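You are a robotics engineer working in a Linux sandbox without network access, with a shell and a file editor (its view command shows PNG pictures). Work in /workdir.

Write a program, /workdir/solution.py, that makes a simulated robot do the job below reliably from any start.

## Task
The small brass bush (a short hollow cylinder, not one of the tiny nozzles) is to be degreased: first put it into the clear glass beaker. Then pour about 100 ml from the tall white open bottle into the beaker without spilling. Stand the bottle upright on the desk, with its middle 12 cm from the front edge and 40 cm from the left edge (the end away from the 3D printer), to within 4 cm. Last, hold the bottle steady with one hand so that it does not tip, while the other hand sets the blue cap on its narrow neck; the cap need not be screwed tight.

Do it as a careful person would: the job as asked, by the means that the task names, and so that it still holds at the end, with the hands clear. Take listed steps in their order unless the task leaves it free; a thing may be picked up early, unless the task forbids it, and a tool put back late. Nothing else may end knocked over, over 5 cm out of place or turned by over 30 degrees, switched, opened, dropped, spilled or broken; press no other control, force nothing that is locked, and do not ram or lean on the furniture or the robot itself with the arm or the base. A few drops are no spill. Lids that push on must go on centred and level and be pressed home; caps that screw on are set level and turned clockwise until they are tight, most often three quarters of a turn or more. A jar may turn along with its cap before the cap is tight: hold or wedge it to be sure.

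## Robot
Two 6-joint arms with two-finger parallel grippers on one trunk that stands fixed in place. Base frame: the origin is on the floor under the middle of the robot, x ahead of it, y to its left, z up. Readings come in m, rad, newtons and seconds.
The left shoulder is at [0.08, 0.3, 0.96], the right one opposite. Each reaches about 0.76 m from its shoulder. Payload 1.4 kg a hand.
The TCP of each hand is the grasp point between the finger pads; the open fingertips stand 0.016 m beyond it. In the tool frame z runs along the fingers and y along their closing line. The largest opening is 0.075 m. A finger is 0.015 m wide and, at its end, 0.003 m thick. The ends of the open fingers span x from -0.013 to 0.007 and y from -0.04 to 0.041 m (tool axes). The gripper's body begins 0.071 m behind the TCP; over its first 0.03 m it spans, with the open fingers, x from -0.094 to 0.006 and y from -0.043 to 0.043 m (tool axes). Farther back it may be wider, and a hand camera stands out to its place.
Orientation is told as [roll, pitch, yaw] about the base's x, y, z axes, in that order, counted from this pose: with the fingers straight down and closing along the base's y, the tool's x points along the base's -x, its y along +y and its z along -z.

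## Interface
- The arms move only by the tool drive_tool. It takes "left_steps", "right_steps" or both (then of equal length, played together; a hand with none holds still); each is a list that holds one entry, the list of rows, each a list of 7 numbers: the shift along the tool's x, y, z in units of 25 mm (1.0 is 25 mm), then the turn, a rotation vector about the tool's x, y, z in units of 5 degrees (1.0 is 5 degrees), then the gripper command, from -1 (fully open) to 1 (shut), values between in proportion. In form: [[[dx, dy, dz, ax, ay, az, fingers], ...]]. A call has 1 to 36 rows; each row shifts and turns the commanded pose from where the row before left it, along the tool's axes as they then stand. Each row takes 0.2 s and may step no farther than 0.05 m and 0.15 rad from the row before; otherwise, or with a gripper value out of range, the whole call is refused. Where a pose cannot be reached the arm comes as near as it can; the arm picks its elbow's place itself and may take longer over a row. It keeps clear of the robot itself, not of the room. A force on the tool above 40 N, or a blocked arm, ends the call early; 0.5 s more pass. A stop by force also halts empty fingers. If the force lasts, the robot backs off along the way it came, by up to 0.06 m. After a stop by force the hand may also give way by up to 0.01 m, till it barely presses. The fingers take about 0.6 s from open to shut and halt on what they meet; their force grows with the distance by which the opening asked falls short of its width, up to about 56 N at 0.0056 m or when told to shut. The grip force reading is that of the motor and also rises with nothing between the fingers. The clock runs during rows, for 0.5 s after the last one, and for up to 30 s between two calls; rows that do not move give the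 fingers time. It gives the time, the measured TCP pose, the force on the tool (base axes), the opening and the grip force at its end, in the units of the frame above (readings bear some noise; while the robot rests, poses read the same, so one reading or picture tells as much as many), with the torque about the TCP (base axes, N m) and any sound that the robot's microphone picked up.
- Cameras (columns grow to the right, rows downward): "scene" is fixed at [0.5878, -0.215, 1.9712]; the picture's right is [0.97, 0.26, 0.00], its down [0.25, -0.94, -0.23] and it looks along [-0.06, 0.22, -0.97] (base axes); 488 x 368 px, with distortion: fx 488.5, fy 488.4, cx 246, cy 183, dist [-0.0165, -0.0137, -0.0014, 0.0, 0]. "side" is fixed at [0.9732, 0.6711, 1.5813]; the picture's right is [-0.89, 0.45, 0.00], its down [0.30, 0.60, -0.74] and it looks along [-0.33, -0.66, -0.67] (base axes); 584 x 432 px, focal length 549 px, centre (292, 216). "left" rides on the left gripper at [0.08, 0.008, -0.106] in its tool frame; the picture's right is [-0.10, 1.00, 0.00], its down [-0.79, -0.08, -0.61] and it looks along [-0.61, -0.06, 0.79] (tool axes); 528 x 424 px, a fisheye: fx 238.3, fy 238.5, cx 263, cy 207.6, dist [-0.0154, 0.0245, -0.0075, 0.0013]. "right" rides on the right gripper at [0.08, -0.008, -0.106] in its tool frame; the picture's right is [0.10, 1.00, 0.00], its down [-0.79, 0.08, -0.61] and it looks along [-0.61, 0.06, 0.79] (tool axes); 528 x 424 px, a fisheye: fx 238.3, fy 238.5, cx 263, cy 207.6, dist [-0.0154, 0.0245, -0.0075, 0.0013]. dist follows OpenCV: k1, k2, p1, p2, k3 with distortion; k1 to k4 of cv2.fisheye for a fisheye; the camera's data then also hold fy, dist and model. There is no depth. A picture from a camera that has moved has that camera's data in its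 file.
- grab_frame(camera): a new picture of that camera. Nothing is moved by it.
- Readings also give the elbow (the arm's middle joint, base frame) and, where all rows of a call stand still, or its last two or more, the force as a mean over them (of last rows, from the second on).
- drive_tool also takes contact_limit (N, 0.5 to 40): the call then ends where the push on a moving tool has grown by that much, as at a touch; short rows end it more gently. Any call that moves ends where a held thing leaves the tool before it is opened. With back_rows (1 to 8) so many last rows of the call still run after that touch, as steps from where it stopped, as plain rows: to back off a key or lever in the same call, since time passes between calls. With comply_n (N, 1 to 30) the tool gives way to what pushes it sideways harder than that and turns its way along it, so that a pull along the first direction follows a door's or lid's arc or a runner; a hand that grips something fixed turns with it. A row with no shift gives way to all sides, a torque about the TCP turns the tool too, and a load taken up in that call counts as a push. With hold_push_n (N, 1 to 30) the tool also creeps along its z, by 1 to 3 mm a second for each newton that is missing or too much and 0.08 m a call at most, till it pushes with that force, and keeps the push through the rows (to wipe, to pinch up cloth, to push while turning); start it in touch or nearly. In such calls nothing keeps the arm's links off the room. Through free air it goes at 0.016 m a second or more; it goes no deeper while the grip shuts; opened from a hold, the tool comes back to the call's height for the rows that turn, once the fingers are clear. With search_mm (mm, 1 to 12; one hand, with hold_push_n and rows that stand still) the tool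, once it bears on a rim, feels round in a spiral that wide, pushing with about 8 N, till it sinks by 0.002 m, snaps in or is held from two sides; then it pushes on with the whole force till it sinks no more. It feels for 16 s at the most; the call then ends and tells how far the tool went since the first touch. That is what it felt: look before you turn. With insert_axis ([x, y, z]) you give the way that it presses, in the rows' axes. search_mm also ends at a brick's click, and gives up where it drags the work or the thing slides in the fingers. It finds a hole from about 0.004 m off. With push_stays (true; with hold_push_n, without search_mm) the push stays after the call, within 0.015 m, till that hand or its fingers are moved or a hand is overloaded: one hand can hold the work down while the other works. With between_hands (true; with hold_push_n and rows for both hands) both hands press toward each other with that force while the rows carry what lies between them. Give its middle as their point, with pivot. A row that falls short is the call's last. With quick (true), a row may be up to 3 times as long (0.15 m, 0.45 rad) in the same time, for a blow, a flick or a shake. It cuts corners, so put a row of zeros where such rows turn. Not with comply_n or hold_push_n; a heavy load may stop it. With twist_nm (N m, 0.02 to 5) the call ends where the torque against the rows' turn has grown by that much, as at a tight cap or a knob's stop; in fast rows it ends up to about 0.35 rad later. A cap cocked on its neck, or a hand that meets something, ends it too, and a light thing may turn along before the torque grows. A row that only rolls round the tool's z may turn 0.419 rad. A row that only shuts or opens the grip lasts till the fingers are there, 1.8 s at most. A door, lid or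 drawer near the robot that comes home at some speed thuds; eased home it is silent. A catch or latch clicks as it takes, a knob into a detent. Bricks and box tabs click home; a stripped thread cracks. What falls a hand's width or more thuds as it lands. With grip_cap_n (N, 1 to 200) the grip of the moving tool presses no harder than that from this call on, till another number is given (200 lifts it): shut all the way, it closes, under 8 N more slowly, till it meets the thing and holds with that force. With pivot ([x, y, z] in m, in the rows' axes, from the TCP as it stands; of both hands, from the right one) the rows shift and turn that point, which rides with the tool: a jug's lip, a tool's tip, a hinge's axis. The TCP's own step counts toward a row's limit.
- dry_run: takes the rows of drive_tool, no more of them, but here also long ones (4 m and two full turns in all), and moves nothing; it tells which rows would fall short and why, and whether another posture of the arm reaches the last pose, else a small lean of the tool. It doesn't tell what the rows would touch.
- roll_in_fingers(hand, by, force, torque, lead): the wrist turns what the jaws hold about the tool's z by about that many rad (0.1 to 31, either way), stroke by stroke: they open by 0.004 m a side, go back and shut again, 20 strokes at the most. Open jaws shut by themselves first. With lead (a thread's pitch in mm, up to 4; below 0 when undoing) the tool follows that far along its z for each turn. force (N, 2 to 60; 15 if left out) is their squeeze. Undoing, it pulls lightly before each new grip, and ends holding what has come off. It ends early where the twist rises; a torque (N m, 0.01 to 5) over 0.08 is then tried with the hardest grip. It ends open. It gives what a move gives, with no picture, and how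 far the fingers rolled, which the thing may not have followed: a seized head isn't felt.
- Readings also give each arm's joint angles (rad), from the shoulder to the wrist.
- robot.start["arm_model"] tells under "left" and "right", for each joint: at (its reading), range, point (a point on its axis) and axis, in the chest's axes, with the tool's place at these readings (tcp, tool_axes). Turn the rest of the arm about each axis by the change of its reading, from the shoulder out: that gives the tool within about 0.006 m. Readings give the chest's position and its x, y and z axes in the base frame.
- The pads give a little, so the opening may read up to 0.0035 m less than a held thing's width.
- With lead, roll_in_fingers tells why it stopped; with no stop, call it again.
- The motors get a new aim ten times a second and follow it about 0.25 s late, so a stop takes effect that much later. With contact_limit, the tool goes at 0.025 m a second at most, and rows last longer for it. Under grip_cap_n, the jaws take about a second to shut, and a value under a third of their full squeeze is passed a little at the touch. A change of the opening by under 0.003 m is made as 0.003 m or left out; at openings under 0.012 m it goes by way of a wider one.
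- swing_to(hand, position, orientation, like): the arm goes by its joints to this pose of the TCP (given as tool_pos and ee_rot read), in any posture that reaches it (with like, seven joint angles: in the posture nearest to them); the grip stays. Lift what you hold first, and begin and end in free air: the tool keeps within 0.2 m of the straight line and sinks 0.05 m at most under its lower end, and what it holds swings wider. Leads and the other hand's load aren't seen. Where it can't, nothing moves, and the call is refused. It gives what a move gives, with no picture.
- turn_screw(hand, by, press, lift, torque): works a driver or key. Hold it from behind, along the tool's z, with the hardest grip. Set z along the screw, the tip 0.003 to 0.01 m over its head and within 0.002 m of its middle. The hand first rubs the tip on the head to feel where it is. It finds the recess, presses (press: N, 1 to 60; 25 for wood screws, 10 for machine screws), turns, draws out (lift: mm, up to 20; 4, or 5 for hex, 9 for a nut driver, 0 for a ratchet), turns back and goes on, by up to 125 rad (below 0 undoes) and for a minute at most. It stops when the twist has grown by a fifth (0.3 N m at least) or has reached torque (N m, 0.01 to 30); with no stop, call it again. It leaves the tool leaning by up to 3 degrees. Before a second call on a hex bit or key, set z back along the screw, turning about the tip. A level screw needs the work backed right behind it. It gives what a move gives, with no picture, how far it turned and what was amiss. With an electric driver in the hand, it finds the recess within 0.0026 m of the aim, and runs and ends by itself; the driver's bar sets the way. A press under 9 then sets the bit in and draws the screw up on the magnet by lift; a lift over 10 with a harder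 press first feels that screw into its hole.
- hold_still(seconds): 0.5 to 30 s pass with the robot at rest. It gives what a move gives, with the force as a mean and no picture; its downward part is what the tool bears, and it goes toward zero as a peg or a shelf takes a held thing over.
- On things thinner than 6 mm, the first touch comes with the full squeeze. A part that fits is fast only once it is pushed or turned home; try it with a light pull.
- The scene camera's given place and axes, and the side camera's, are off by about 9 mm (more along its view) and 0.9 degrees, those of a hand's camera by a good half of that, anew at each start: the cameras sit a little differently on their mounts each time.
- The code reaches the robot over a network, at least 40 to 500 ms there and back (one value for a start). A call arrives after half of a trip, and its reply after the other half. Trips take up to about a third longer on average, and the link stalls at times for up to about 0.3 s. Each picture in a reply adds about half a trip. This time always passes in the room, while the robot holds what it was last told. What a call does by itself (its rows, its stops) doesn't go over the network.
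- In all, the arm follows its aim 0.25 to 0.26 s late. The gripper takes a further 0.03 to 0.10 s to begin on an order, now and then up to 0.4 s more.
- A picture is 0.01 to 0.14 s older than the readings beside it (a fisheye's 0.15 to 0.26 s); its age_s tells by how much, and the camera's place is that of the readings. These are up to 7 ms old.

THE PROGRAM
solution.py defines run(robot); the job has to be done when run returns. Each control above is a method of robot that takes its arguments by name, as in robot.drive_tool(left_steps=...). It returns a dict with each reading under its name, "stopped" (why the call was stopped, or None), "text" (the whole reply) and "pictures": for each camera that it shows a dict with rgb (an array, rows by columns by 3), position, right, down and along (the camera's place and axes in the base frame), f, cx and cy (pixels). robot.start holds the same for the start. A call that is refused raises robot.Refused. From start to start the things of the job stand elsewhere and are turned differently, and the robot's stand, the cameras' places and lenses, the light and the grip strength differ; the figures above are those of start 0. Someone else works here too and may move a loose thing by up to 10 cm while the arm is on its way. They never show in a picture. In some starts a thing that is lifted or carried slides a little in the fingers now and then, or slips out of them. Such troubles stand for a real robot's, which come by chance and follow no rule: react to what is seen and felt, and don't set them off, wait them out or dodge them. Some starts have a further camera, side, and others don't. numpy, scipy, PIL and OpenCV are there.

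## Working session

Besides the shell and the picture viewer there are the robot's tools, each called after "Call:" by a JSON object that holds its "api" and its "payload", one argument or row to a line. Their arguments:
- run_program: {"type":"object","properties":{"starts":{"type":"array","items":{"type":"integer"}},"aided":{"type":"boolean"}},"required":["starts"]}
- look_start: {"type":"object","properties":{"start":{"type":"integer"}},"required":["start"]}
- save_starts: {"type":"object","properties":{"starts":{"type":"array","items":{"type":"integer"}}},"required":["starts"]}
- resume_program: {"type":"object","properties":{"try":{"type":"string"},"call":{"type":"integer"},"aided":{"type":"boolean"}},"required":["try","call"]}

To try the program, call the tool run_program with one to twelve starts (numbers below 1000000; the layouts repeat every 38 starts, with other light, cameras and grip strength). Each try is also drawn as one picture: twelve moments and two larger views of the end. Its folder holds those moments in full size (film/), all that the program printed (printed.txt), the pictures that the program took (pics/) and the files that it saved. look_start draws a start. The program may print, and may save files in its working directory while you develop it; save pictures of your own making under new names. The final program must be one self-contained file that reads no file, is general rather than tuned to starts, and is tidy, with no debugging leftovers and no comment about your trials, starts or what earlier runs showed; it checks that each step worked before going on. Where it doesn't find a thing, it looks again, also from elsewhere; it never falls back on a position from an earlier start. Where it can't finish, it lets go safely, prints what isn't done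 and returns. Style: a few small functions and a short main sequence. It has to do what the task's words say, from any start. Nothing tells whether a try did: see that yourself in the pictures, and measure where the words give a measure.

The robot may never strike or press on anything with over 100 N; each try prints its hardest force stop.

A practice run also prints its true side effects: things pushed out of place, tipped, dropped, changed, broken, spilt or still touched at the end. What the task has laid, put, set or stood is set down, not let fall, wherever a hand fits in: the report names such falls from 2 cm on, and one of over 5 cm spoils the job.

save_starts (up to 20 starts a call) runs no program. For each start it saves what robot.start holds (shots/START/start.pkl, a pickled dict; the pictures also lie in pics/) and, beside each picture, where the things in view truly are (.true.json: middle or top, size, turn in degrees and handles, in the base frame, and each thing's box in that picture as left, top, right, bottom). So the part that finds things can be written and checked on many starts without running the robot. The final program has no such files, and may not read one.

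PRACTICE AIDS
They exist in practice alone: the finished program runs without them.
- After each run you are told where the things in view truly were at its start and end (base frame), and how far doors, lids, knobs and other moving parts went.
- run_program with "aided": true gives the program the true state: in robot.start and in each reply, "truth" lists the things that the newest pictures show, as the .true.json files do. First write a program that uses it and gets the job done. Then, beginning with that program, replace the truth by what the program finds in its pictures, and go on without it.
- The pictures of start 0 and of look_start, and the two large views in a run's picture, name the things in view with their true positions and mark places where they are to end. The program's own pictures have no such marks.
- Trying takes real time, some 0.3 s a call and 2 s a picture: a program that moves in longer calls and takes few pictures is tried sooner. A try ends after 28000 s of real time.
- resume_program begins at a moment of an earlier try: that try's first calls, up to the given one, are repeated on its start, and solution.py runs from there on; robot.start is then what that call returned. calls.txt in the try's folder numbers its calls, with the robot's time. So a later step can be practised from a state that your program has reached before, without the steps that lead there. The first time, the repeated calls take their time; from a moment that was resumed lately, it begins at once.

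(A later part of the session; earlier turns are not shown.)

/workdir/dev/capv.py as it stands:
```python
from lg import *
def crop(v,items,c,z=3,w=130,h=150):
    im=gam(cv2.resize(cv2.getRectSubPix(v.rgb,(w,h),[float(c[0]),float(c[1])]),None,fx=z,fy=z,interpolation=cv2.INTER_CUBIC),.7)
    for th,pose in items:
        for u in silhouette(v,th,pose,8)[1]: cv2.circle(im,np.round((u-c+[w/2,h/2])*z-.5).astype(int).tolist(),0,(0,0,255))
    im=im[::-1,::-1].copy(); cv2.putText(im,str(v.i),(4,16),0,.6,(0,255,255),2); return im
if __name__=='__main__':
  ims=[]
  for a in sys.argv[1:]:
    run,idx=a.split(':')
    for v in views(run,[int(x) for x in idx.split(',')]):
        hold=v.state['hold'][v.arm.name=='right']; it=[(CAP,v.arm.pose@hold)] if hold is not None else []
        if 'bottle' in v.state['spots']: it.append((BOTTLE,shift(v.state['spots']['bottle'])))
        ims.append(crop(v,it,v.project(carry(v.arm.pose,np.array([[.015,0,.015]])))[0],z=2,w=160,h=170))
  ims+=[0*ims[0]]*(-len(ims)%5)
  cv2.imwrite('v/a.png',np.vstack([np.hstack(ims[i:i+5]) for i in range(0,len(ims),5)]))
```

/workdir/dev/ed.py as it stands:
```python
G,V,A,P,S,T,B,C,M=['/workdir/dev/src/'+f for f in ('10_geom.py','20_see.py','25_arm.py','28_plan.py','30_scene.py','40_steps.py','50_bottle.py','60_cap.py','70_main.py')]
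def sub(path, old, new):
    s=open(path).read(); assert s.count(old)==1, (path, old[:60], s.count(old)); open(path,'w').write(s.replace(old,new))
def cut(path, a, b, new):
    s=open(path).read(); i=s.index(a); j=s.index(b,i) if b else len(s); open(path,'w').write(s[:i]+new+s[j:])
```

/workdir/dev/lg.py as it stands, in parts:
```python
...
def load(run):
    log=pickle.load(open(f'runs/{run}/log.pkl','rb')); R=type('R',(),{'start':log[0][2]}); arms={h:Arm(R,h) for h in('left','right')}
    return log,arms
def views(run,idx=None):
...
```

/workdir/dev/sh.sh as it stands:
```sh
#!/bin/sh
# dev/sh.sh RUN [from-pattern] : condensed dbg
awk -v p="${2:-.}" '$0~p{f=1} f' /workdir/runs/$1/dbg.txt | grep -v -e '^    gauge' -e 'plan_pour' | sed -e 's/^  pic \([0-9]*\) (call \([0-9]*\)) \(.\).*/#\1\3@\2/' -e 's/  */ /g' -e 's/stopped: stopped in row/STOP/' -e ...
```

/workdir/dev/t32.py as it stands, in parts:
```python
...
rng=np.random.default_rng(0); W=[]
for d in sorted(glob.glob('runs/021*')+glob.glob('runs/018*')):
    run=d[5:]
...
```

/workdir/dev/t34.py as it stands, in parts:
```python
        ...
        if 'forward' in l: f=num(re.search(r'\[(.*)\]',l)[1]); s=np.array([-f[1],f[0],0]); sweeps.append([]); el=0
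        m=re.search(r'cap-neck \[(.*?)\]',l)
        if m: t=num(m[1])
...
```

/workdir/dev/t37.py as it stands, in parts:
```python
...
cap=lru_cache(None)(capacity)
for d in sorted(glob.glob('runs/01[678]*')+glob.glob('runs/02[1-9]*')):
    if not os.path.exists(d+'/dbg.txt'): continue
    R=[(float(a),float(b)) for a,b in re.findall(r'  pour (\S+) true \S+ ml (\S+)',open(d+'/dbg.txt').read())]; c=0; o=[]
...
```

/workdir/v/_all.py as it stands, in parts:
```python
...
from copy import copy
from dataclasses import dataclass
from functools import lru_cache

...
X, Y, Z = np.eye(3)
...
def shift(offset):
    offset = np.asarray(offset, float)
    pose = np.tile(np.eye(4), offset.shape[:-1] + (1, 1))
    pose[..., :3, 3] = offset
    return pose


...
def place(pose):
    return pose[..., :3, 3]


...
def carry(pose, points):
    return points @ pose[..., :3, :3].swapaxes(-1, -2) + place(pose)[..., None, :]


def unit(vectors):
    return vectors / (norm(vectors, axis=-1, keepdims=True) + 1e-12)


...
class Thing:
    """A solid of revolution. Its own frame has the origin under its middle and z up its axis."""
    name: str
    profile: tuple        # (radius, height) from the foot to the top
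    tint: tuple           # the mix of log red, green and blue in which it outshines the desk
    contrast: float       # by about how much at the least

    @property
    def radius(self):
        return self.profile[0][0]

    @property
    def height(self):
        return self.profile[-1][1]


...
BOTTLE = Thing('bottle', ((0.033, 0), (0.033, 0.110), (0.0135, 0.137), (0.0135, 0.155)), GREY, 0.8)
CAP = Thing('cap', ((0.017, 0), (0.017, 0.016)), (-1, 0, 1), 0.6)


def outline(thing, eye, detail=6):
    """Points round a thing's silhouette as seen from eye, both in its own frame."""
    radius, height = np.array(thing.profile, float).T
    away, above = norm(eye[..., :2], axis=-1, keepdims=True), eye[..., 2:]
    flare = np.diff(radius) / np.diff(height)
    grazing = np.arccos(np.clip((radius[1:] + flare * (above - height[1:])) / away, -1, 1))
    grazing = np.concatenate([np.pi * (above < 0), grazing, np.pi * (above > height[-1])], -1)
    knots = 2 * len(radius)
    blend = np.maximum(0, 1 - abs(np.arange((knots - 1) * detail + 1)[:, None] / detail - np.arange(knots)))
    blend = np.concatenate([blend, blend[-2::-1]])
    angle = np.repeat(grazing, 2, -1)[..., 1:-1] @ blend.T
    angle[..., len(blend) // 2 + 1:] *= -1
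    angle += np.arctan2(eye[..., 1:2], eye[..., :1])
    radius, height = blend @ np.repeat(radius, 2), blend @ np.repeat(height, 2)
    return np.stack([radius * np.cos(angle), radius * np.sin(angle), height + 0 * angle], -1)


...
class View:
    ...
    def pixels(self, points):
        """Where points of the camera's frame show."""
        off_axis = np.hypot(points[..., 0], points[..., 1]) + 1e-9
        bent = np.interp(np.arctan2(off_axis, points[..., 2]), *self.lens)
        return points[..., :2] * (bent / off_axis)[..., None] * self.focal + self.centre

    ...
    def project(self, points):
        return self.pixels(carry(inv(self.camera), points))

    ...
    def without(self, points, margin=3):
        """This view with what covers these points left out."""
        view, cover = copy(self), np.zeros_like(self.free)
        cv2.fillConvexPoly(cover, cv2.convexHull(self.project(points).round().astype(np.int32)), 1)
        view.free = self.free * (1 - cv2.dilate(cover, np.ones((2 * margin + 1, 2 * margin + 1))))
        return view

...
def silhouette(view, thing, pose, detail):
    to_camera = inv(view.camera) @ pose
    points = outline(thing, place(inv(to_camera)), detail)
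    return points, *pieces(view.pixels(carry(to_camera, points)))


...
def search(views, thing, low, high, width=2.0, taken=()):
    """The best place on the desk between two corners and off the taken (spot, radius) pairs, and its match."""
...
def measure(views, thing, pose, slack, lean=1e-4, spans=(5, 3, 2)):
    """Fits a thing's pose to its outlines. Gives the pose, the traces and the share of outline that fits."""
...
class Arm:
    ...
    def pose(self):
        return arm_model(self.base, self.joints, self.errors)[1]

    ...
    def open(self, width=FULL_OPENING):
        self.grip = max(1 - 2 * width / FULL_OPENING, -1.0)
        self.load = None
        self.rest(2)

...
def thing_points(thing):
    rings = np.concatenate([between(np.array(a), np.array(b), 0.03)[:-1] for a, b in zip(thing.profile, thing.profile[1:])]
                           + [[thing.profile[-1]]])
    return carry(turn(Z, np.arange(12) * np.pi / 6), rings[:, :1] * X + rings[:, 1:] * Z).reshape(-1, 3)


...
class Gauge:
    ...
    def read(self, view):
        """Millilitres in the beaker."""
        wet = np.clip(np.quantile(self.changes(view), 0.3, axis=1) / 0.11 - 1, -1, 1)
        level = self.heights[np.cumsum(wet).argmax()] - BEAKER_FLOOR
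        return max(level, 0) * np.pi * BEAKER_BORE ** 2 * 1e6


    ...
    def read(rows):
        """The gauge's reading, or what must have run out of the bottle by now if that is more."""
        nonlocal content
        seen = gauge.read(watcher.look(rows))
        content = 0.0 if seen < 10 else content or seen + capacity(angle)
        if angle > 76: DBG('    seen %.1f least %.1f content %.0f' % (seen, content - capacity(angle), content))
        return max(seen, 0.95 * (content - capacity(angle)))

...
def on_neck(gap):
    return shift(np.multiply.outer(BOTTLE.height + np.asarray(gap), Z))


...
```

```bash
cd /workdir && sh dev/sh.sh 022_start139 | sed -n '/plan_cap/,$p' | grep -v "^ gap\|plan_steady" | sed -n '14,66p' | cut -c1-150
```

```text
#46l@205  hold [1.2 0.8 10.8] [-0.2 -5.8 0.3] 0.42
 above [0.2 -0.5 5.2]
 land [1.7 -0.2 -0.8] elbow 94.0
 land [0.7 -1.2 -1.4]
 down [0.7 -1.2 3.6]
 opened [0.4 -1.4 3.8]
#47l@223  watch bottle 0.63 0.74 [1.6 -0.6 0.4]
#48l@226  glance bottle 0.61 0.64 [0.2 0 0.3] elbow 93.0
 at [0.2 -0.2 -0.4]
#49l@232  glance bottle 0.63 0.51 [0.5 7.8 1.1] elbow 89.0
 at [-1.3 -0.4 -0.9]
 forward [0.2 0.98 -0]
 true cap est-true [3.9 4 2.6] tilt 8 cap-neck [-2 -3 22.5] 0
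#50r@245  hold [3.5 1 3.9] [-0.8 4 0.9] 0.47
 true cap est-true [3.4 5.5 -2.7] tilt 8 cap-neck [-2 -3 22.5] 0
#51r@247  neck [-3.2 -0.8 1.1] 0.62 cap off [0.3 1.3 19.3] elbow 45.0
 true cap est-true [4.1 2.2 -2.7] tilt 12 cap-neck [-3 -2 17.5] 0
#52r@251  neck [0.7 -3.1 -0] 0.55 cap off [-0.9 2.8 14.3] elbow 58.0
 true cap est-true [4 3.8 -2.6] tilt 14 cap-neck [0 -6 13.5] 0
#53r@257  neck [-1.6 -0.1 0.5] 0.61 cap off [2.2 -0.5 10] elbow 57.0
 true cap est-true [2.2 5 -2.3] tilt 15 cap-neck [0 -6 5.5] 0
#54r@260  neck [-1.2 1.2 -0.5] 0.58 cap off [1.3 -0.5 2.7] elbow 61.0
 true cap est-true [2.8 4.9 -2.4] tilt 15 cap-neck [-2 -6 5.5] 0
#55r@263  neck [0 -0.1 -0.4] 0.61 cap off [-0.4 -0.5 3] elbow 61.0
 true cap est-true [3 4.9 -2.3] tilt 15 cap-neck [-2 -6 5.5] 0
#56r@266  neck [-0.1 -0.2 0] 0.54 cap off [-0.3 -0.4 3.1] elbow 61.0
 true cap est-true [2.8 5.6 -3] tilt 15 cap-neck [-1 -6 9.5] 0
#57r@269  neck [-0 -0.1 0] 0.59 cap off [0.5 0.2 6.3] elbow 60.0
 true cap est-true [2.9 5.8 -3.2] tilt 15 cap-neck [-2 -4 9.5] 0
#58r@272  neck [-0.2 -0.1 0.1] 0.56 cap off [-0.4 2.4 6.1] elbow 60.0
 true cap est-true [2.7 5.9 -3.1] tilt 15 cap-neck [0 -3 9.5] 0
#59r@275  neck [-0.1 -0.2 0.1] 0.59 cap off [1.5 3.6 6] elbow 59.0
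 true cap est-true [2.4 5.8 -2.7] tilt 14 cap-neck [1 -2 7.5] 0
#60r@278  neck [-0.1 -0.1 -0.4] 0.55 cap off [2.1 4.5 4.9] elbow 58.0
 true cap est-true [2.4 5.2 -3.1] tilt 14 cap-neck [0 -1 4.5] 0
#61r@281  neck [-0.2 0.2 0] 0.58 cap off [1.4 4.6 1.4] elbow 59.0
 true cap est-true [1.9 5.6 -2.9] tilt 14 cap-neck [0 -1 3.5] 0
#62r@284  neck [0.1 -0 -0.1] 0.56 cap off [0.7 4.9 0.7] elbow 59.0
 true cap est-true [1.8 5.7 -3] tilt 14 cap-neck [0 -1 3.5] 0
#63r@286  neck [0 -0.2 -0] 0.56 cap off [0.5 5.2 0.6] elbow 59.0
 forward [0.22 0.98 -0]
 true cap est-true [4.6 2.4 -2.3] tilt 14 cap-neck [-2 -8 26.5] 0
#64r@289  hold [-0.4 0.3 -0] [-0.9 -2.3 1.2] 0.23
 true cap est-true [4.5 2.3 -1.9] tilt 14 cap-neck [-2 -8 26.5] 0
#65r@291  neck [-2.3 -3.9 1.1] 0.6 cap off [-0.3 -3.8 24] elbow 55.0
 true cap est-true [3.6 4.2 -3] tilt 12 cap-neck [-1 -11 18.5] 0
#66r@297  neck [-2 -0.4 0.2] 0.65 cap off [1 -4.7 14.7] elbow 57.0
 true cap est-true [3.1 3.5 -1.9] tilt 12 cap-neck [-3 -10 10.5] 0
#67r@300  neck [-0.2 -0.6 -0.2] 0.63 cap off [-1.9 -4.7 7.9] elbow 59.0
 true cap est-true [3.4 3 -2.9] tilt 12 cap-neck [-2 -10 3.5] 0
#68r@303  neck [-0.6 -0.2 -1] 0.59 cap off [-0.2 -4.9 1] elbow 61.0
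 true cap est-true [3 2.7 -2.9] tilt 12 cap-neck [-3 -11 -2.5] 0
#69r@306  neck [0.3 -0.6 -0.1] 0.58 cap off [-2.1 -5.5 -4.8] elbow 61.0
```

```bash
cd /workdir && sh dev/sh.sh 022_start139 | sed -n '/plan_cap/,$p' | grep -v "^ gap\|plan_steady" | sed -n '1,13p' | cut -c1-150; cat dev/t24.py; python3 dev/capv.py 022_start139:50,51,52,53,64 022_start138:49,50 022_start142:50,51,52
```

```text
 plan_cap 0.03 right tilt 48.0
#43r@182  watch cap 1.0 0.91 [0 3.5 -0.7]
#44r@184  glance cap 1.0 0.96 [-0.1 0.2 -0] elbow 81.0
 at [0.1 -0.2 -0.6]
#45r@191  glance cap 0.96 0.66 [1.3 -1.5 1.3] elbow 82.0
 at [0.6 -1 0.2]
 land [-0.6 -0.5 -1.9] elbow 82.0
 land [-0.7 -0.1 -2.3]
 landed [-0.7 -0.1 -2.3]
 grasped 0.032
 aside -0.15 0.44 0.38 0.08 [16 -2 156 -48 10 4]
 corner [0.448 0.351 0.75] [0.449 0.35 0.75]
 true bottle est-true [-1.8 3.1 7.8] tilt 5
# true thing in the est. tool frame at each drive call (truth in replies): RUN a b [name]
from lg import *
np.set_printoptions(formatter={'float':lambda x:'%6.1f'%x},linewidth=220)
run=sys.argv[1]; log,arms=load(run); name=sys.argv[4] if len(sys.argv)>4 else 'brass bush'
for i,(n,k,r) in enumerate(log):
    if 'state' in r: E=r['state']['errors']
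    if int(sys.argv[2])<=i<=int(sys.argv[3]) and n=='drive_tool':
        h='left' if 'left_steps' in k else 'right'; a=arms[h]; a.note(r); a.errors=E[h=='right']
        T={t['name']:t for t in r.get('truth',[])}
        t=T.get(name)
        print(i,h[0],'p',place(a.pose)*1e3,'w%.1f'%(a.opening*1e3), t and (1e3*np.array(t['centre']),t.get('tilt'),1e3*carry(inv(a.pose),np.array(t['centre'])[None])[0]))
```

View /workdir/v/a.png

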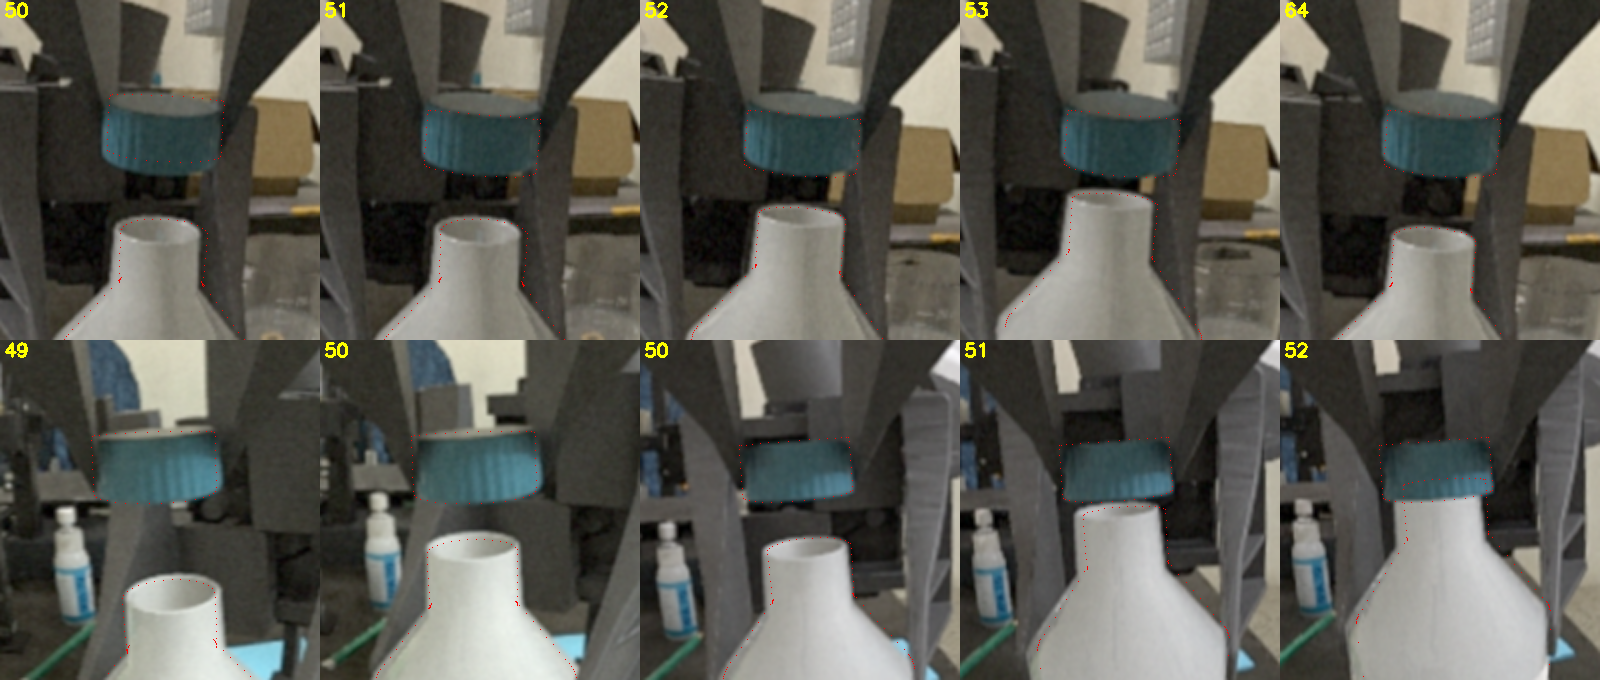

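```bash
cd /workdir && python3 - <<'E'
import sys; sys.path.insert(0,'dev')
from ed import *
sub(G,"""    contrast: float       # by about how much at the least
""","""    contrast: float       # by about how much at the least
    topless: bool = False  # whether its outline leaves out the top face
""")
sub(G,"np.pi * (above > height[-1])], -1)","np.pi * (above > height[-1]) * (not thing.topless)], -1)")
sub(G,"""CAP = Thing('cap', ((0.017, 0), (0.017, 0.016)), (-1, 0, 1), 0.6)
""","""CAP = Thing('cap', ((0.017, 0), (0.017, 0.016)), (-1, 0, 1), 0.6)
CAP_WALL = replace(CAP, topless=True)       # at a grazing view the cap's top looks grey
""")
sub(G,"from dataclasses import dataclass\n","from dataclasses import dataclass, replace\n")
E
cat > dev/t38.py <<'E'
# held cap: fitted vs true, relative to the neck
from capv import *
import re
np.set_printoptions(formatter={'float':lambda x:'%4.1f'%x},linewidth=220)
def cases():
    if os.path.exists('v/capcases.pkl') and not os.environ.get('NEW'): return pickle.load(open('v/capcases.pkl','rb'))
    W=[]
    for d in sorted(glob.glob('runs/018*')+glob.glob('runs/02[1-9]*')):
        run=d[5:]
        if not os.path.exists(d+'/dbg.txt'): continue
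        txt=open(d+'/dbg.txt').read().split('\n'); idx=[]
        for i,l in enumerate(txt):
            if l.strip().startswith('hold') and 'cap-neck' in txt[i-2]: idx.append((int(txt[i-1].split()[1]),txt[i-2]))
        idx=dict(idx[:1]+idx[1::7][:3])
        for v in views(run,list(idx)):
            l=idx[v.i]; tilt=float(re.search(r'tilt (\S+)',l)[1]); gap=np.array([float(x) for x in re.search(r'cap-neck \[(.*?)\]',l)[1].split()])
            hold=v.state['hold'][v.arm.name=='right']; v.arm.robot=v.other.robot=None; v.last=None
            vv=v.without(carry(v.arm.pose@hold,thing_points(CAP)),2)
            neck=measure([vv],BOTTLE,shift(v.state['spots']['bottle']),(.004,.004,.003),.005,spans=(10,6,3,2))[0]
            W.append((run,v,hold,neck,gap,tilt))
    pickle.dump(W,open('v/capcases.pkl','wb')); return W
def report(W,fits):
    R=[]
    for run,v,hold,neck,gap,tilt in W:
        f=unit(place(neck-v.camera)*[1,1,0]); s=np.cross(Z,f); row=[]
        for fit in fits:
            p,_,sh=fit(v,v.arm.pose@hold); e=gap-1e3*(place(p@shift(Z*.008))-place(neck@on_neck(.008)))
            row.append([e@f,e@s,e[2],np.degrees(np.arccos(p[2,2]))-tilt,sh*10])
        R.append(row)
        if os.environ.get('V'): print(run[:3],run[9:],v.i,'tilt',tilt,*np.array(row))
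    R=np.array(R)
    for k in range(len(fits)): print('mean',R[:,k].mean(0),'sd',R[:,k].std(0),'min',R[:,k].min(0),'max',R[:,k].max(0))
old=lambda v,p:measure([v.without(carry(p,thing_points(CAP)[1::2]),4)],CAP,p,.003,.05,spans=(12,8,5,3,2))
if __name__=='__main__':
    report(cases(),[old,lambda v,p:measure([v],CAP_WALL,p,.003,.1,spans=(12,8,5,3,2))])
E
V=1 python3 dev/t38.py
```

```text
Traceback (most recent call last):
  File "<stdin>", line 3, in <module>
  File "/workdir/dev/ed.py", line 3, in sub
    s=open(path).read(); assert s.count(old)==1, (path, old[:60], s.count(old)); open(path,'w').write(s.replace(old,new))
                                ^^^^^^^^^^^^^^^
AssertionError: ('/workdir/dev/src/10_geom.py', '    contrast: float       # by about how much at the least\n', 0)
Traceback (most recent call last):
  File "/workdir/dev/t38.py", line 35, in <module>
    report(cases(),[old,lambda v,p:measure([v],CAP_WALL,p,.003,.1,spans=(12,8,5,3,2))])
    ~~~~~~^^^^^^^^^^^^^^^^^^^^^^^^^^^^^^^^^^^^^^^^^^^^^^^^^^^^^^^^^^^^^^^^^^^^^^^^^^^^^
  File "/workdir/dev/t38.py", line 27, in report
    p,_,sh=fit(v,v.arm.pose@hold); e=gap-1e3*(place(p@shift(Z*.008))-place(neck@on_neck(.008)))
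           ~~~^^^^^^^^^^^^^^^^^^^
  File "/workdir/dev/t38.py", line 35, in <lambda>
    report(cases(),[old,lambda v,p:measure([v],CAP_WALL,p,.003,.1,spans=(12,8,5,3,2))])
                                               ^^^^^^^^
NameError: name 'CAP_WALL' is not defined
```

```bash
cd /workdir && grep -n "contrast: float" dev/src/10_geom.py dev/src/20_see.py; python3 - <<'E'
import sys; sys.path.insert(0,'dev')
from ed import *
F=G if 'contrast: float' in open(G).read() else V
sub(F,"""    contrast: float       # by about how much at the least
""","""    contrast: float       # by about how much at the least
    topless: bool = False  # whether its outline leaves out the top face
""")
sub(F,"np.pi * (above > height[-1])], -1)","np.pi * (above > height[-1]) * (not thing.topless)], -1)")
sub(F,"""CAP = Thing('cap', ((0.017, 0), (0.017, 0.016)), (-1, 0, 1), 0.6)
""","""CAP = Thing('cap', ((0.017, 0), (0.017, 0.016)), (-1, 0, 1), 0.6)
CAP_WALL = replace(CAP, topless=True)       # at a grazing view the cap's top looks grey
""")
sub(G,"from dataclasses import dataclass\n","from dataclasses import dataclass, replace\n")
E
V=1 python3 dev/t38.py
```

```text
dev/src/20_see.py:10:    contrast: float       # by about how much at the least
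018 40 50 tilt 8.0 [ 2.3 -0.0 -1.2 -5.7  2.5] [ 1.3 -1.2 -0.2 -2.7  2.9]
018 45 50 tilt 1.0 [ 2.9  0.5 -0.5  0.2  3.9] [ 3.1  0.6 -0.6  0.4  6.2]
018 45 69 tilt 2.0 [ 3.6  0.7 -1.2  0.1  3.6] [ 3.1  0.8 -1.1  0.0  5.4]
018 45 208 tilt 4.0 [ 5.9  0.4 -1.4 -1.5  4.4] [ 5.4  0.4 -1.3 -2.4  5.5]
018 48 48 tilt 0.0 [-2.2  1.0  1.8  0.9  3.4] [-2.1  0.9  1.9  1.2  3.9]
018 63 47 tilt 1.0 [-2.4  1.6  0.6  0.9  2.5] [-0.6  0.4  0.0  0.3  5.0]
018 68 51 tilt 1.0 [ 7.8 15.6  1.0  0.4  3.2] [ 8.2 15.2  1.0  0.1  3.5]
018 92 49 tilt 2.0 [ 0.2  0.5 -0.4 -0.6  2.7] [ 1.7  1.0 -1.0 -0.1  5.0]
021 118 48 tilt 0.0 [ 0.4 -1.7  0.5  1.2  2.2] [ 1.8 -1.8  0.2  1.0  4.2]
021 122 56 tilt 1.0 [ 1.1 -0.9  0.9  0.5  3.4] [ 0.8 -1.0  1.1  0.9  5.6]
021 126 54 tilt 3.0 [ 1.3 -1.4  0.5 -2.0  3.1] [ 0.6 -0.2 -0.0  0.4  5.5]
021 131 58 tilt 1.0 [-0.7  0.2  1.1 -0.2  3.2] [ 0.0  0.8  1.1 -0.4  5.0]
021 132 52 tilt 2.0 [ 1.3 -0.5 -0.1 -0.4  3.4] [ 2.8 -0.4 -1.2  1.8  5.2]
021 133 48 tilt 1.0 [-3.0 -0.1  0.0 -0.4  2.7] [-1.1 -0.5 -0.1 -0.1  4.9]
021 134 50 tilt 1.0 [-3.0 -1.4  0.1  0.9  2.1] [-2.4 -0.5  0.2  0.7  4.1]
021 135 50 tilt 1.0 [-1.5 -1.2  0.4 -0.2  2.7] [ 0.5 -1.5  0.2  0.5  4.7]
021 135 65 tilt 2.0 [-1.6 -0.2  0.4 -1.5  2.5] [ 0.8 -0.6  0.3  0.5  4.5]
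021 137 48 tilt 1.0 [-0.1  1.8  0.4 -0.7  2.8] [ 0.3  2.0  0.2 -0.1  5.1]
022 138 48 tilt 0.0 [-1.1 -1.1  0.1  2.6  2.0] [-1.8 -0.6  0.5  1.8  4.4]
022 139 50 tilt 8.0 [-5.2  1.8  3.2 -3.7  4.7] [-1.7  1.3 -0.5 -0.8  5.3]
022 139 64 tilt 14.0 [-4.0  0.9  2.7 -11.3  2.3] [-2.7  0.6  0.7 -5.1  5.2]
022 139 175 tilt 180.0 [ 0.7  0.4  0.5 -179.4  3.5] [-0.3  0.4  0.9 -178.1  4.4]
022 139 279 tilt 175.0 [ 1.3  0.4 -1.9 -174.4  2.7] [ 1.3 -0.1 -2.3 -171.9  4.0]
022 141 49 tilt 4.0 [-2.5  0.3  4.0  0.9  5.0] [ 1.7 -0.5  0.5  0.6  5.6]
022 142 48 tilt 7.0 [ 1.3 -0.5 -1.5 -4.6  2.8] [ 2.4 -0.8 -1.4 -2.8  4.8]
022 143 47 tilt 0.0 [-0.0 -0.6  1.1  1.0  3.2] [ 0.6 -0.7  1.0  1.4  5.6]
022 145 48 tilt 1.0 [-1.7 -0.8  0.6  1.5  2.6] [-1.9 -0.9  0.9  2.5  4.4]
022 145 62 tilt 1.0 [-1.7 -0.1  0.7 -0.1  2.7] [-0.3  1.6  0.7  0.3  4.7]
022 146 49 tilt 1.0 [-3.0 -0.6  0.3 -0.3  2.7] [-1.4 -0.6  0.1  0.2  4.8]
022 147 49 tilt 0.0 [-2.2 -0.6  1.6  1.9  2.8] [-0.8 -0.3  1.3  1.0  5.0]
022 147 63 tilt 3.0 [-2.2 -1.2  1.2 -2.6  3.1] [-0.5 -0.1  0.6 -0.9  5.1]
022 148 48 tilt 1.0 [ 0.0 -0.9  0.3 -0.1  2.7] [ 1.3 -1.3  0.1 -0.2  4.9]
022 150 54 tilt 2.0 [-2.1  0.1  1.6  0.4  3.9] [-3.4 -0.1  2.0  0.9  4.1]
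022 151 52 tilt 1.0 [ 0.4 -2.8  0.1  0.6  2.6] [-0.1 -2.8  0.7  2.4  4.3]
022 151 66 tilt 1.0 [-0.4 -1.1  0.4  0.6  3.0] [-1.2 -1.2  0.7  1.2  5.0]
022 157 49 tilt 5.0 [-2.6 -0.5  4.3  3.0  4.1] [-1.6 -0.4  0.5 -0.2  6.5]
mean [-0.4  0.2  0.6 -10.3  3.1] sd [ 2.6  2.8  1.4 40.5  0.7] min [-5.2 -2.8 -1.9 -179.4  2.0] max [ 7.8 15.6  4.3  3.0  5.0]
mean [ 0.4  0.2  0.2 -9.6  4.8] sd [ 2.3  2.7  0.9 40.1  0.7] min [-3.4 -2.8 -2.3 -178.1  2.9] max [ 8.2 15.2  2.0  2.5  6.5]
```

```bash
cd /workdir && cat > dev/t39.py <<'E'
from t38 import *
ims=[]
for run,v,hold,neck,gap,tilt in cases():
    if '%s:%d'%(run[9:],v.i) not in sys.argv[1:]: continue
    p=v.arm.pose@hold
    for _ in range(1): p,((pts,pl,sh),),share=measure([v],CAP_WALL,p,.003,.1,spans=(12,8,5,3,2))
    c=v.project(carry(p,.008*Z[None]))[0]; w,h,z=80,60,5
    im=gam(cv2.resize(cv2.getRectSubPix(v.rgb,(w,h),[float(c[0]),float(c[1])]),None,fx=z,fy=z,interpolation=cv2.INTER_CUBIC),.55)
    T=lambda u:np.round((u-c+[w/2,h/2])*z-.5).astype(int).tolist()
    for u in silhouette(v,CAP_WALL,p,10)[1]: cv2.circle(im,T(u),1,(0,0,255),-1)
    q=unit(carry(inv(v.camera)@p,pts))
    for u in v.pixels(q-(q*pl).sum(-1,keepdims=True)*pl): cv2.circle(im,T(u),1,(0,255,0),-1)
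    im=im[::-1,::-1].copy(); cv2.putText(im,'%s:%d t%d'%(run[9:],v.i,tilt),(4,16),0,.6,(0,255,255),2); ims.append(im)
ims+=[0*ims[0]]*(-len(ims)%4)
cv2.imwrite('v/a.png',np.vstack([np.hstack(ims[i:i+4]) for i in range(0,len(ims),4)]))
E
python3 dev/t39.py 139:50 139:64 142:48 40:50 150:54 45:50 145:48 132:52; for r in runs/02[12]*; do grep "gap \[" $r/dbg.txt | tail -n 1 | tr -d '\n' | sed 's/  gap//'; done; echo; grep -B12 "cap_shows" runs/022_start139/dbg.txt | grep "gap\|cap-neck\|shows" | head -12 | cut -c1-100
```

```text
 [1.2 0.4 -10.1] [0.1 -0.2 -9.6] [1.4 1.6 -9.9] [-0.8 1.2 -9.8] [-0.1 -2.2 -10.5] [-1.4 -3.7 -9.5] [2.1 -2.2 -9.4] [-0.2 -3.2 -9.7] [0.4 0.8 -9.1] [2 -0.9 -9.4] [3.6 3.2 0.3] [-1.3 -2.7 -10.9] [-0 -0.3 -7.8] [-0.8 -1.5 -9.7] [2.1 -2.1 -10.1] [0.8 -3.1 -9.3] [1.3 -3 -9.4] [-0.8 -1.4 -9.9] [-0.6 2 -10.8] [1.1 -1.3 -9.5] [0.8 -1.2 -10.7]
  gap [-1.9 -5.4 -4.7]
    true cap est-true [3.4 2.2 -3] tilt 12 cap-neck [-3 -10 -2.5] 0
  gap [-1.6 -4.7 -4.6]
    true cap est-true [3.2 2.4 -2.9] tilt 13 cap-neck [-2 -10 -2.5] 0
  gap [-1.1 -4.3 -4.7]
  cap_shows [3.5 -2 -8] 0.21
  cap_shows [0 0 0] 0.0
```

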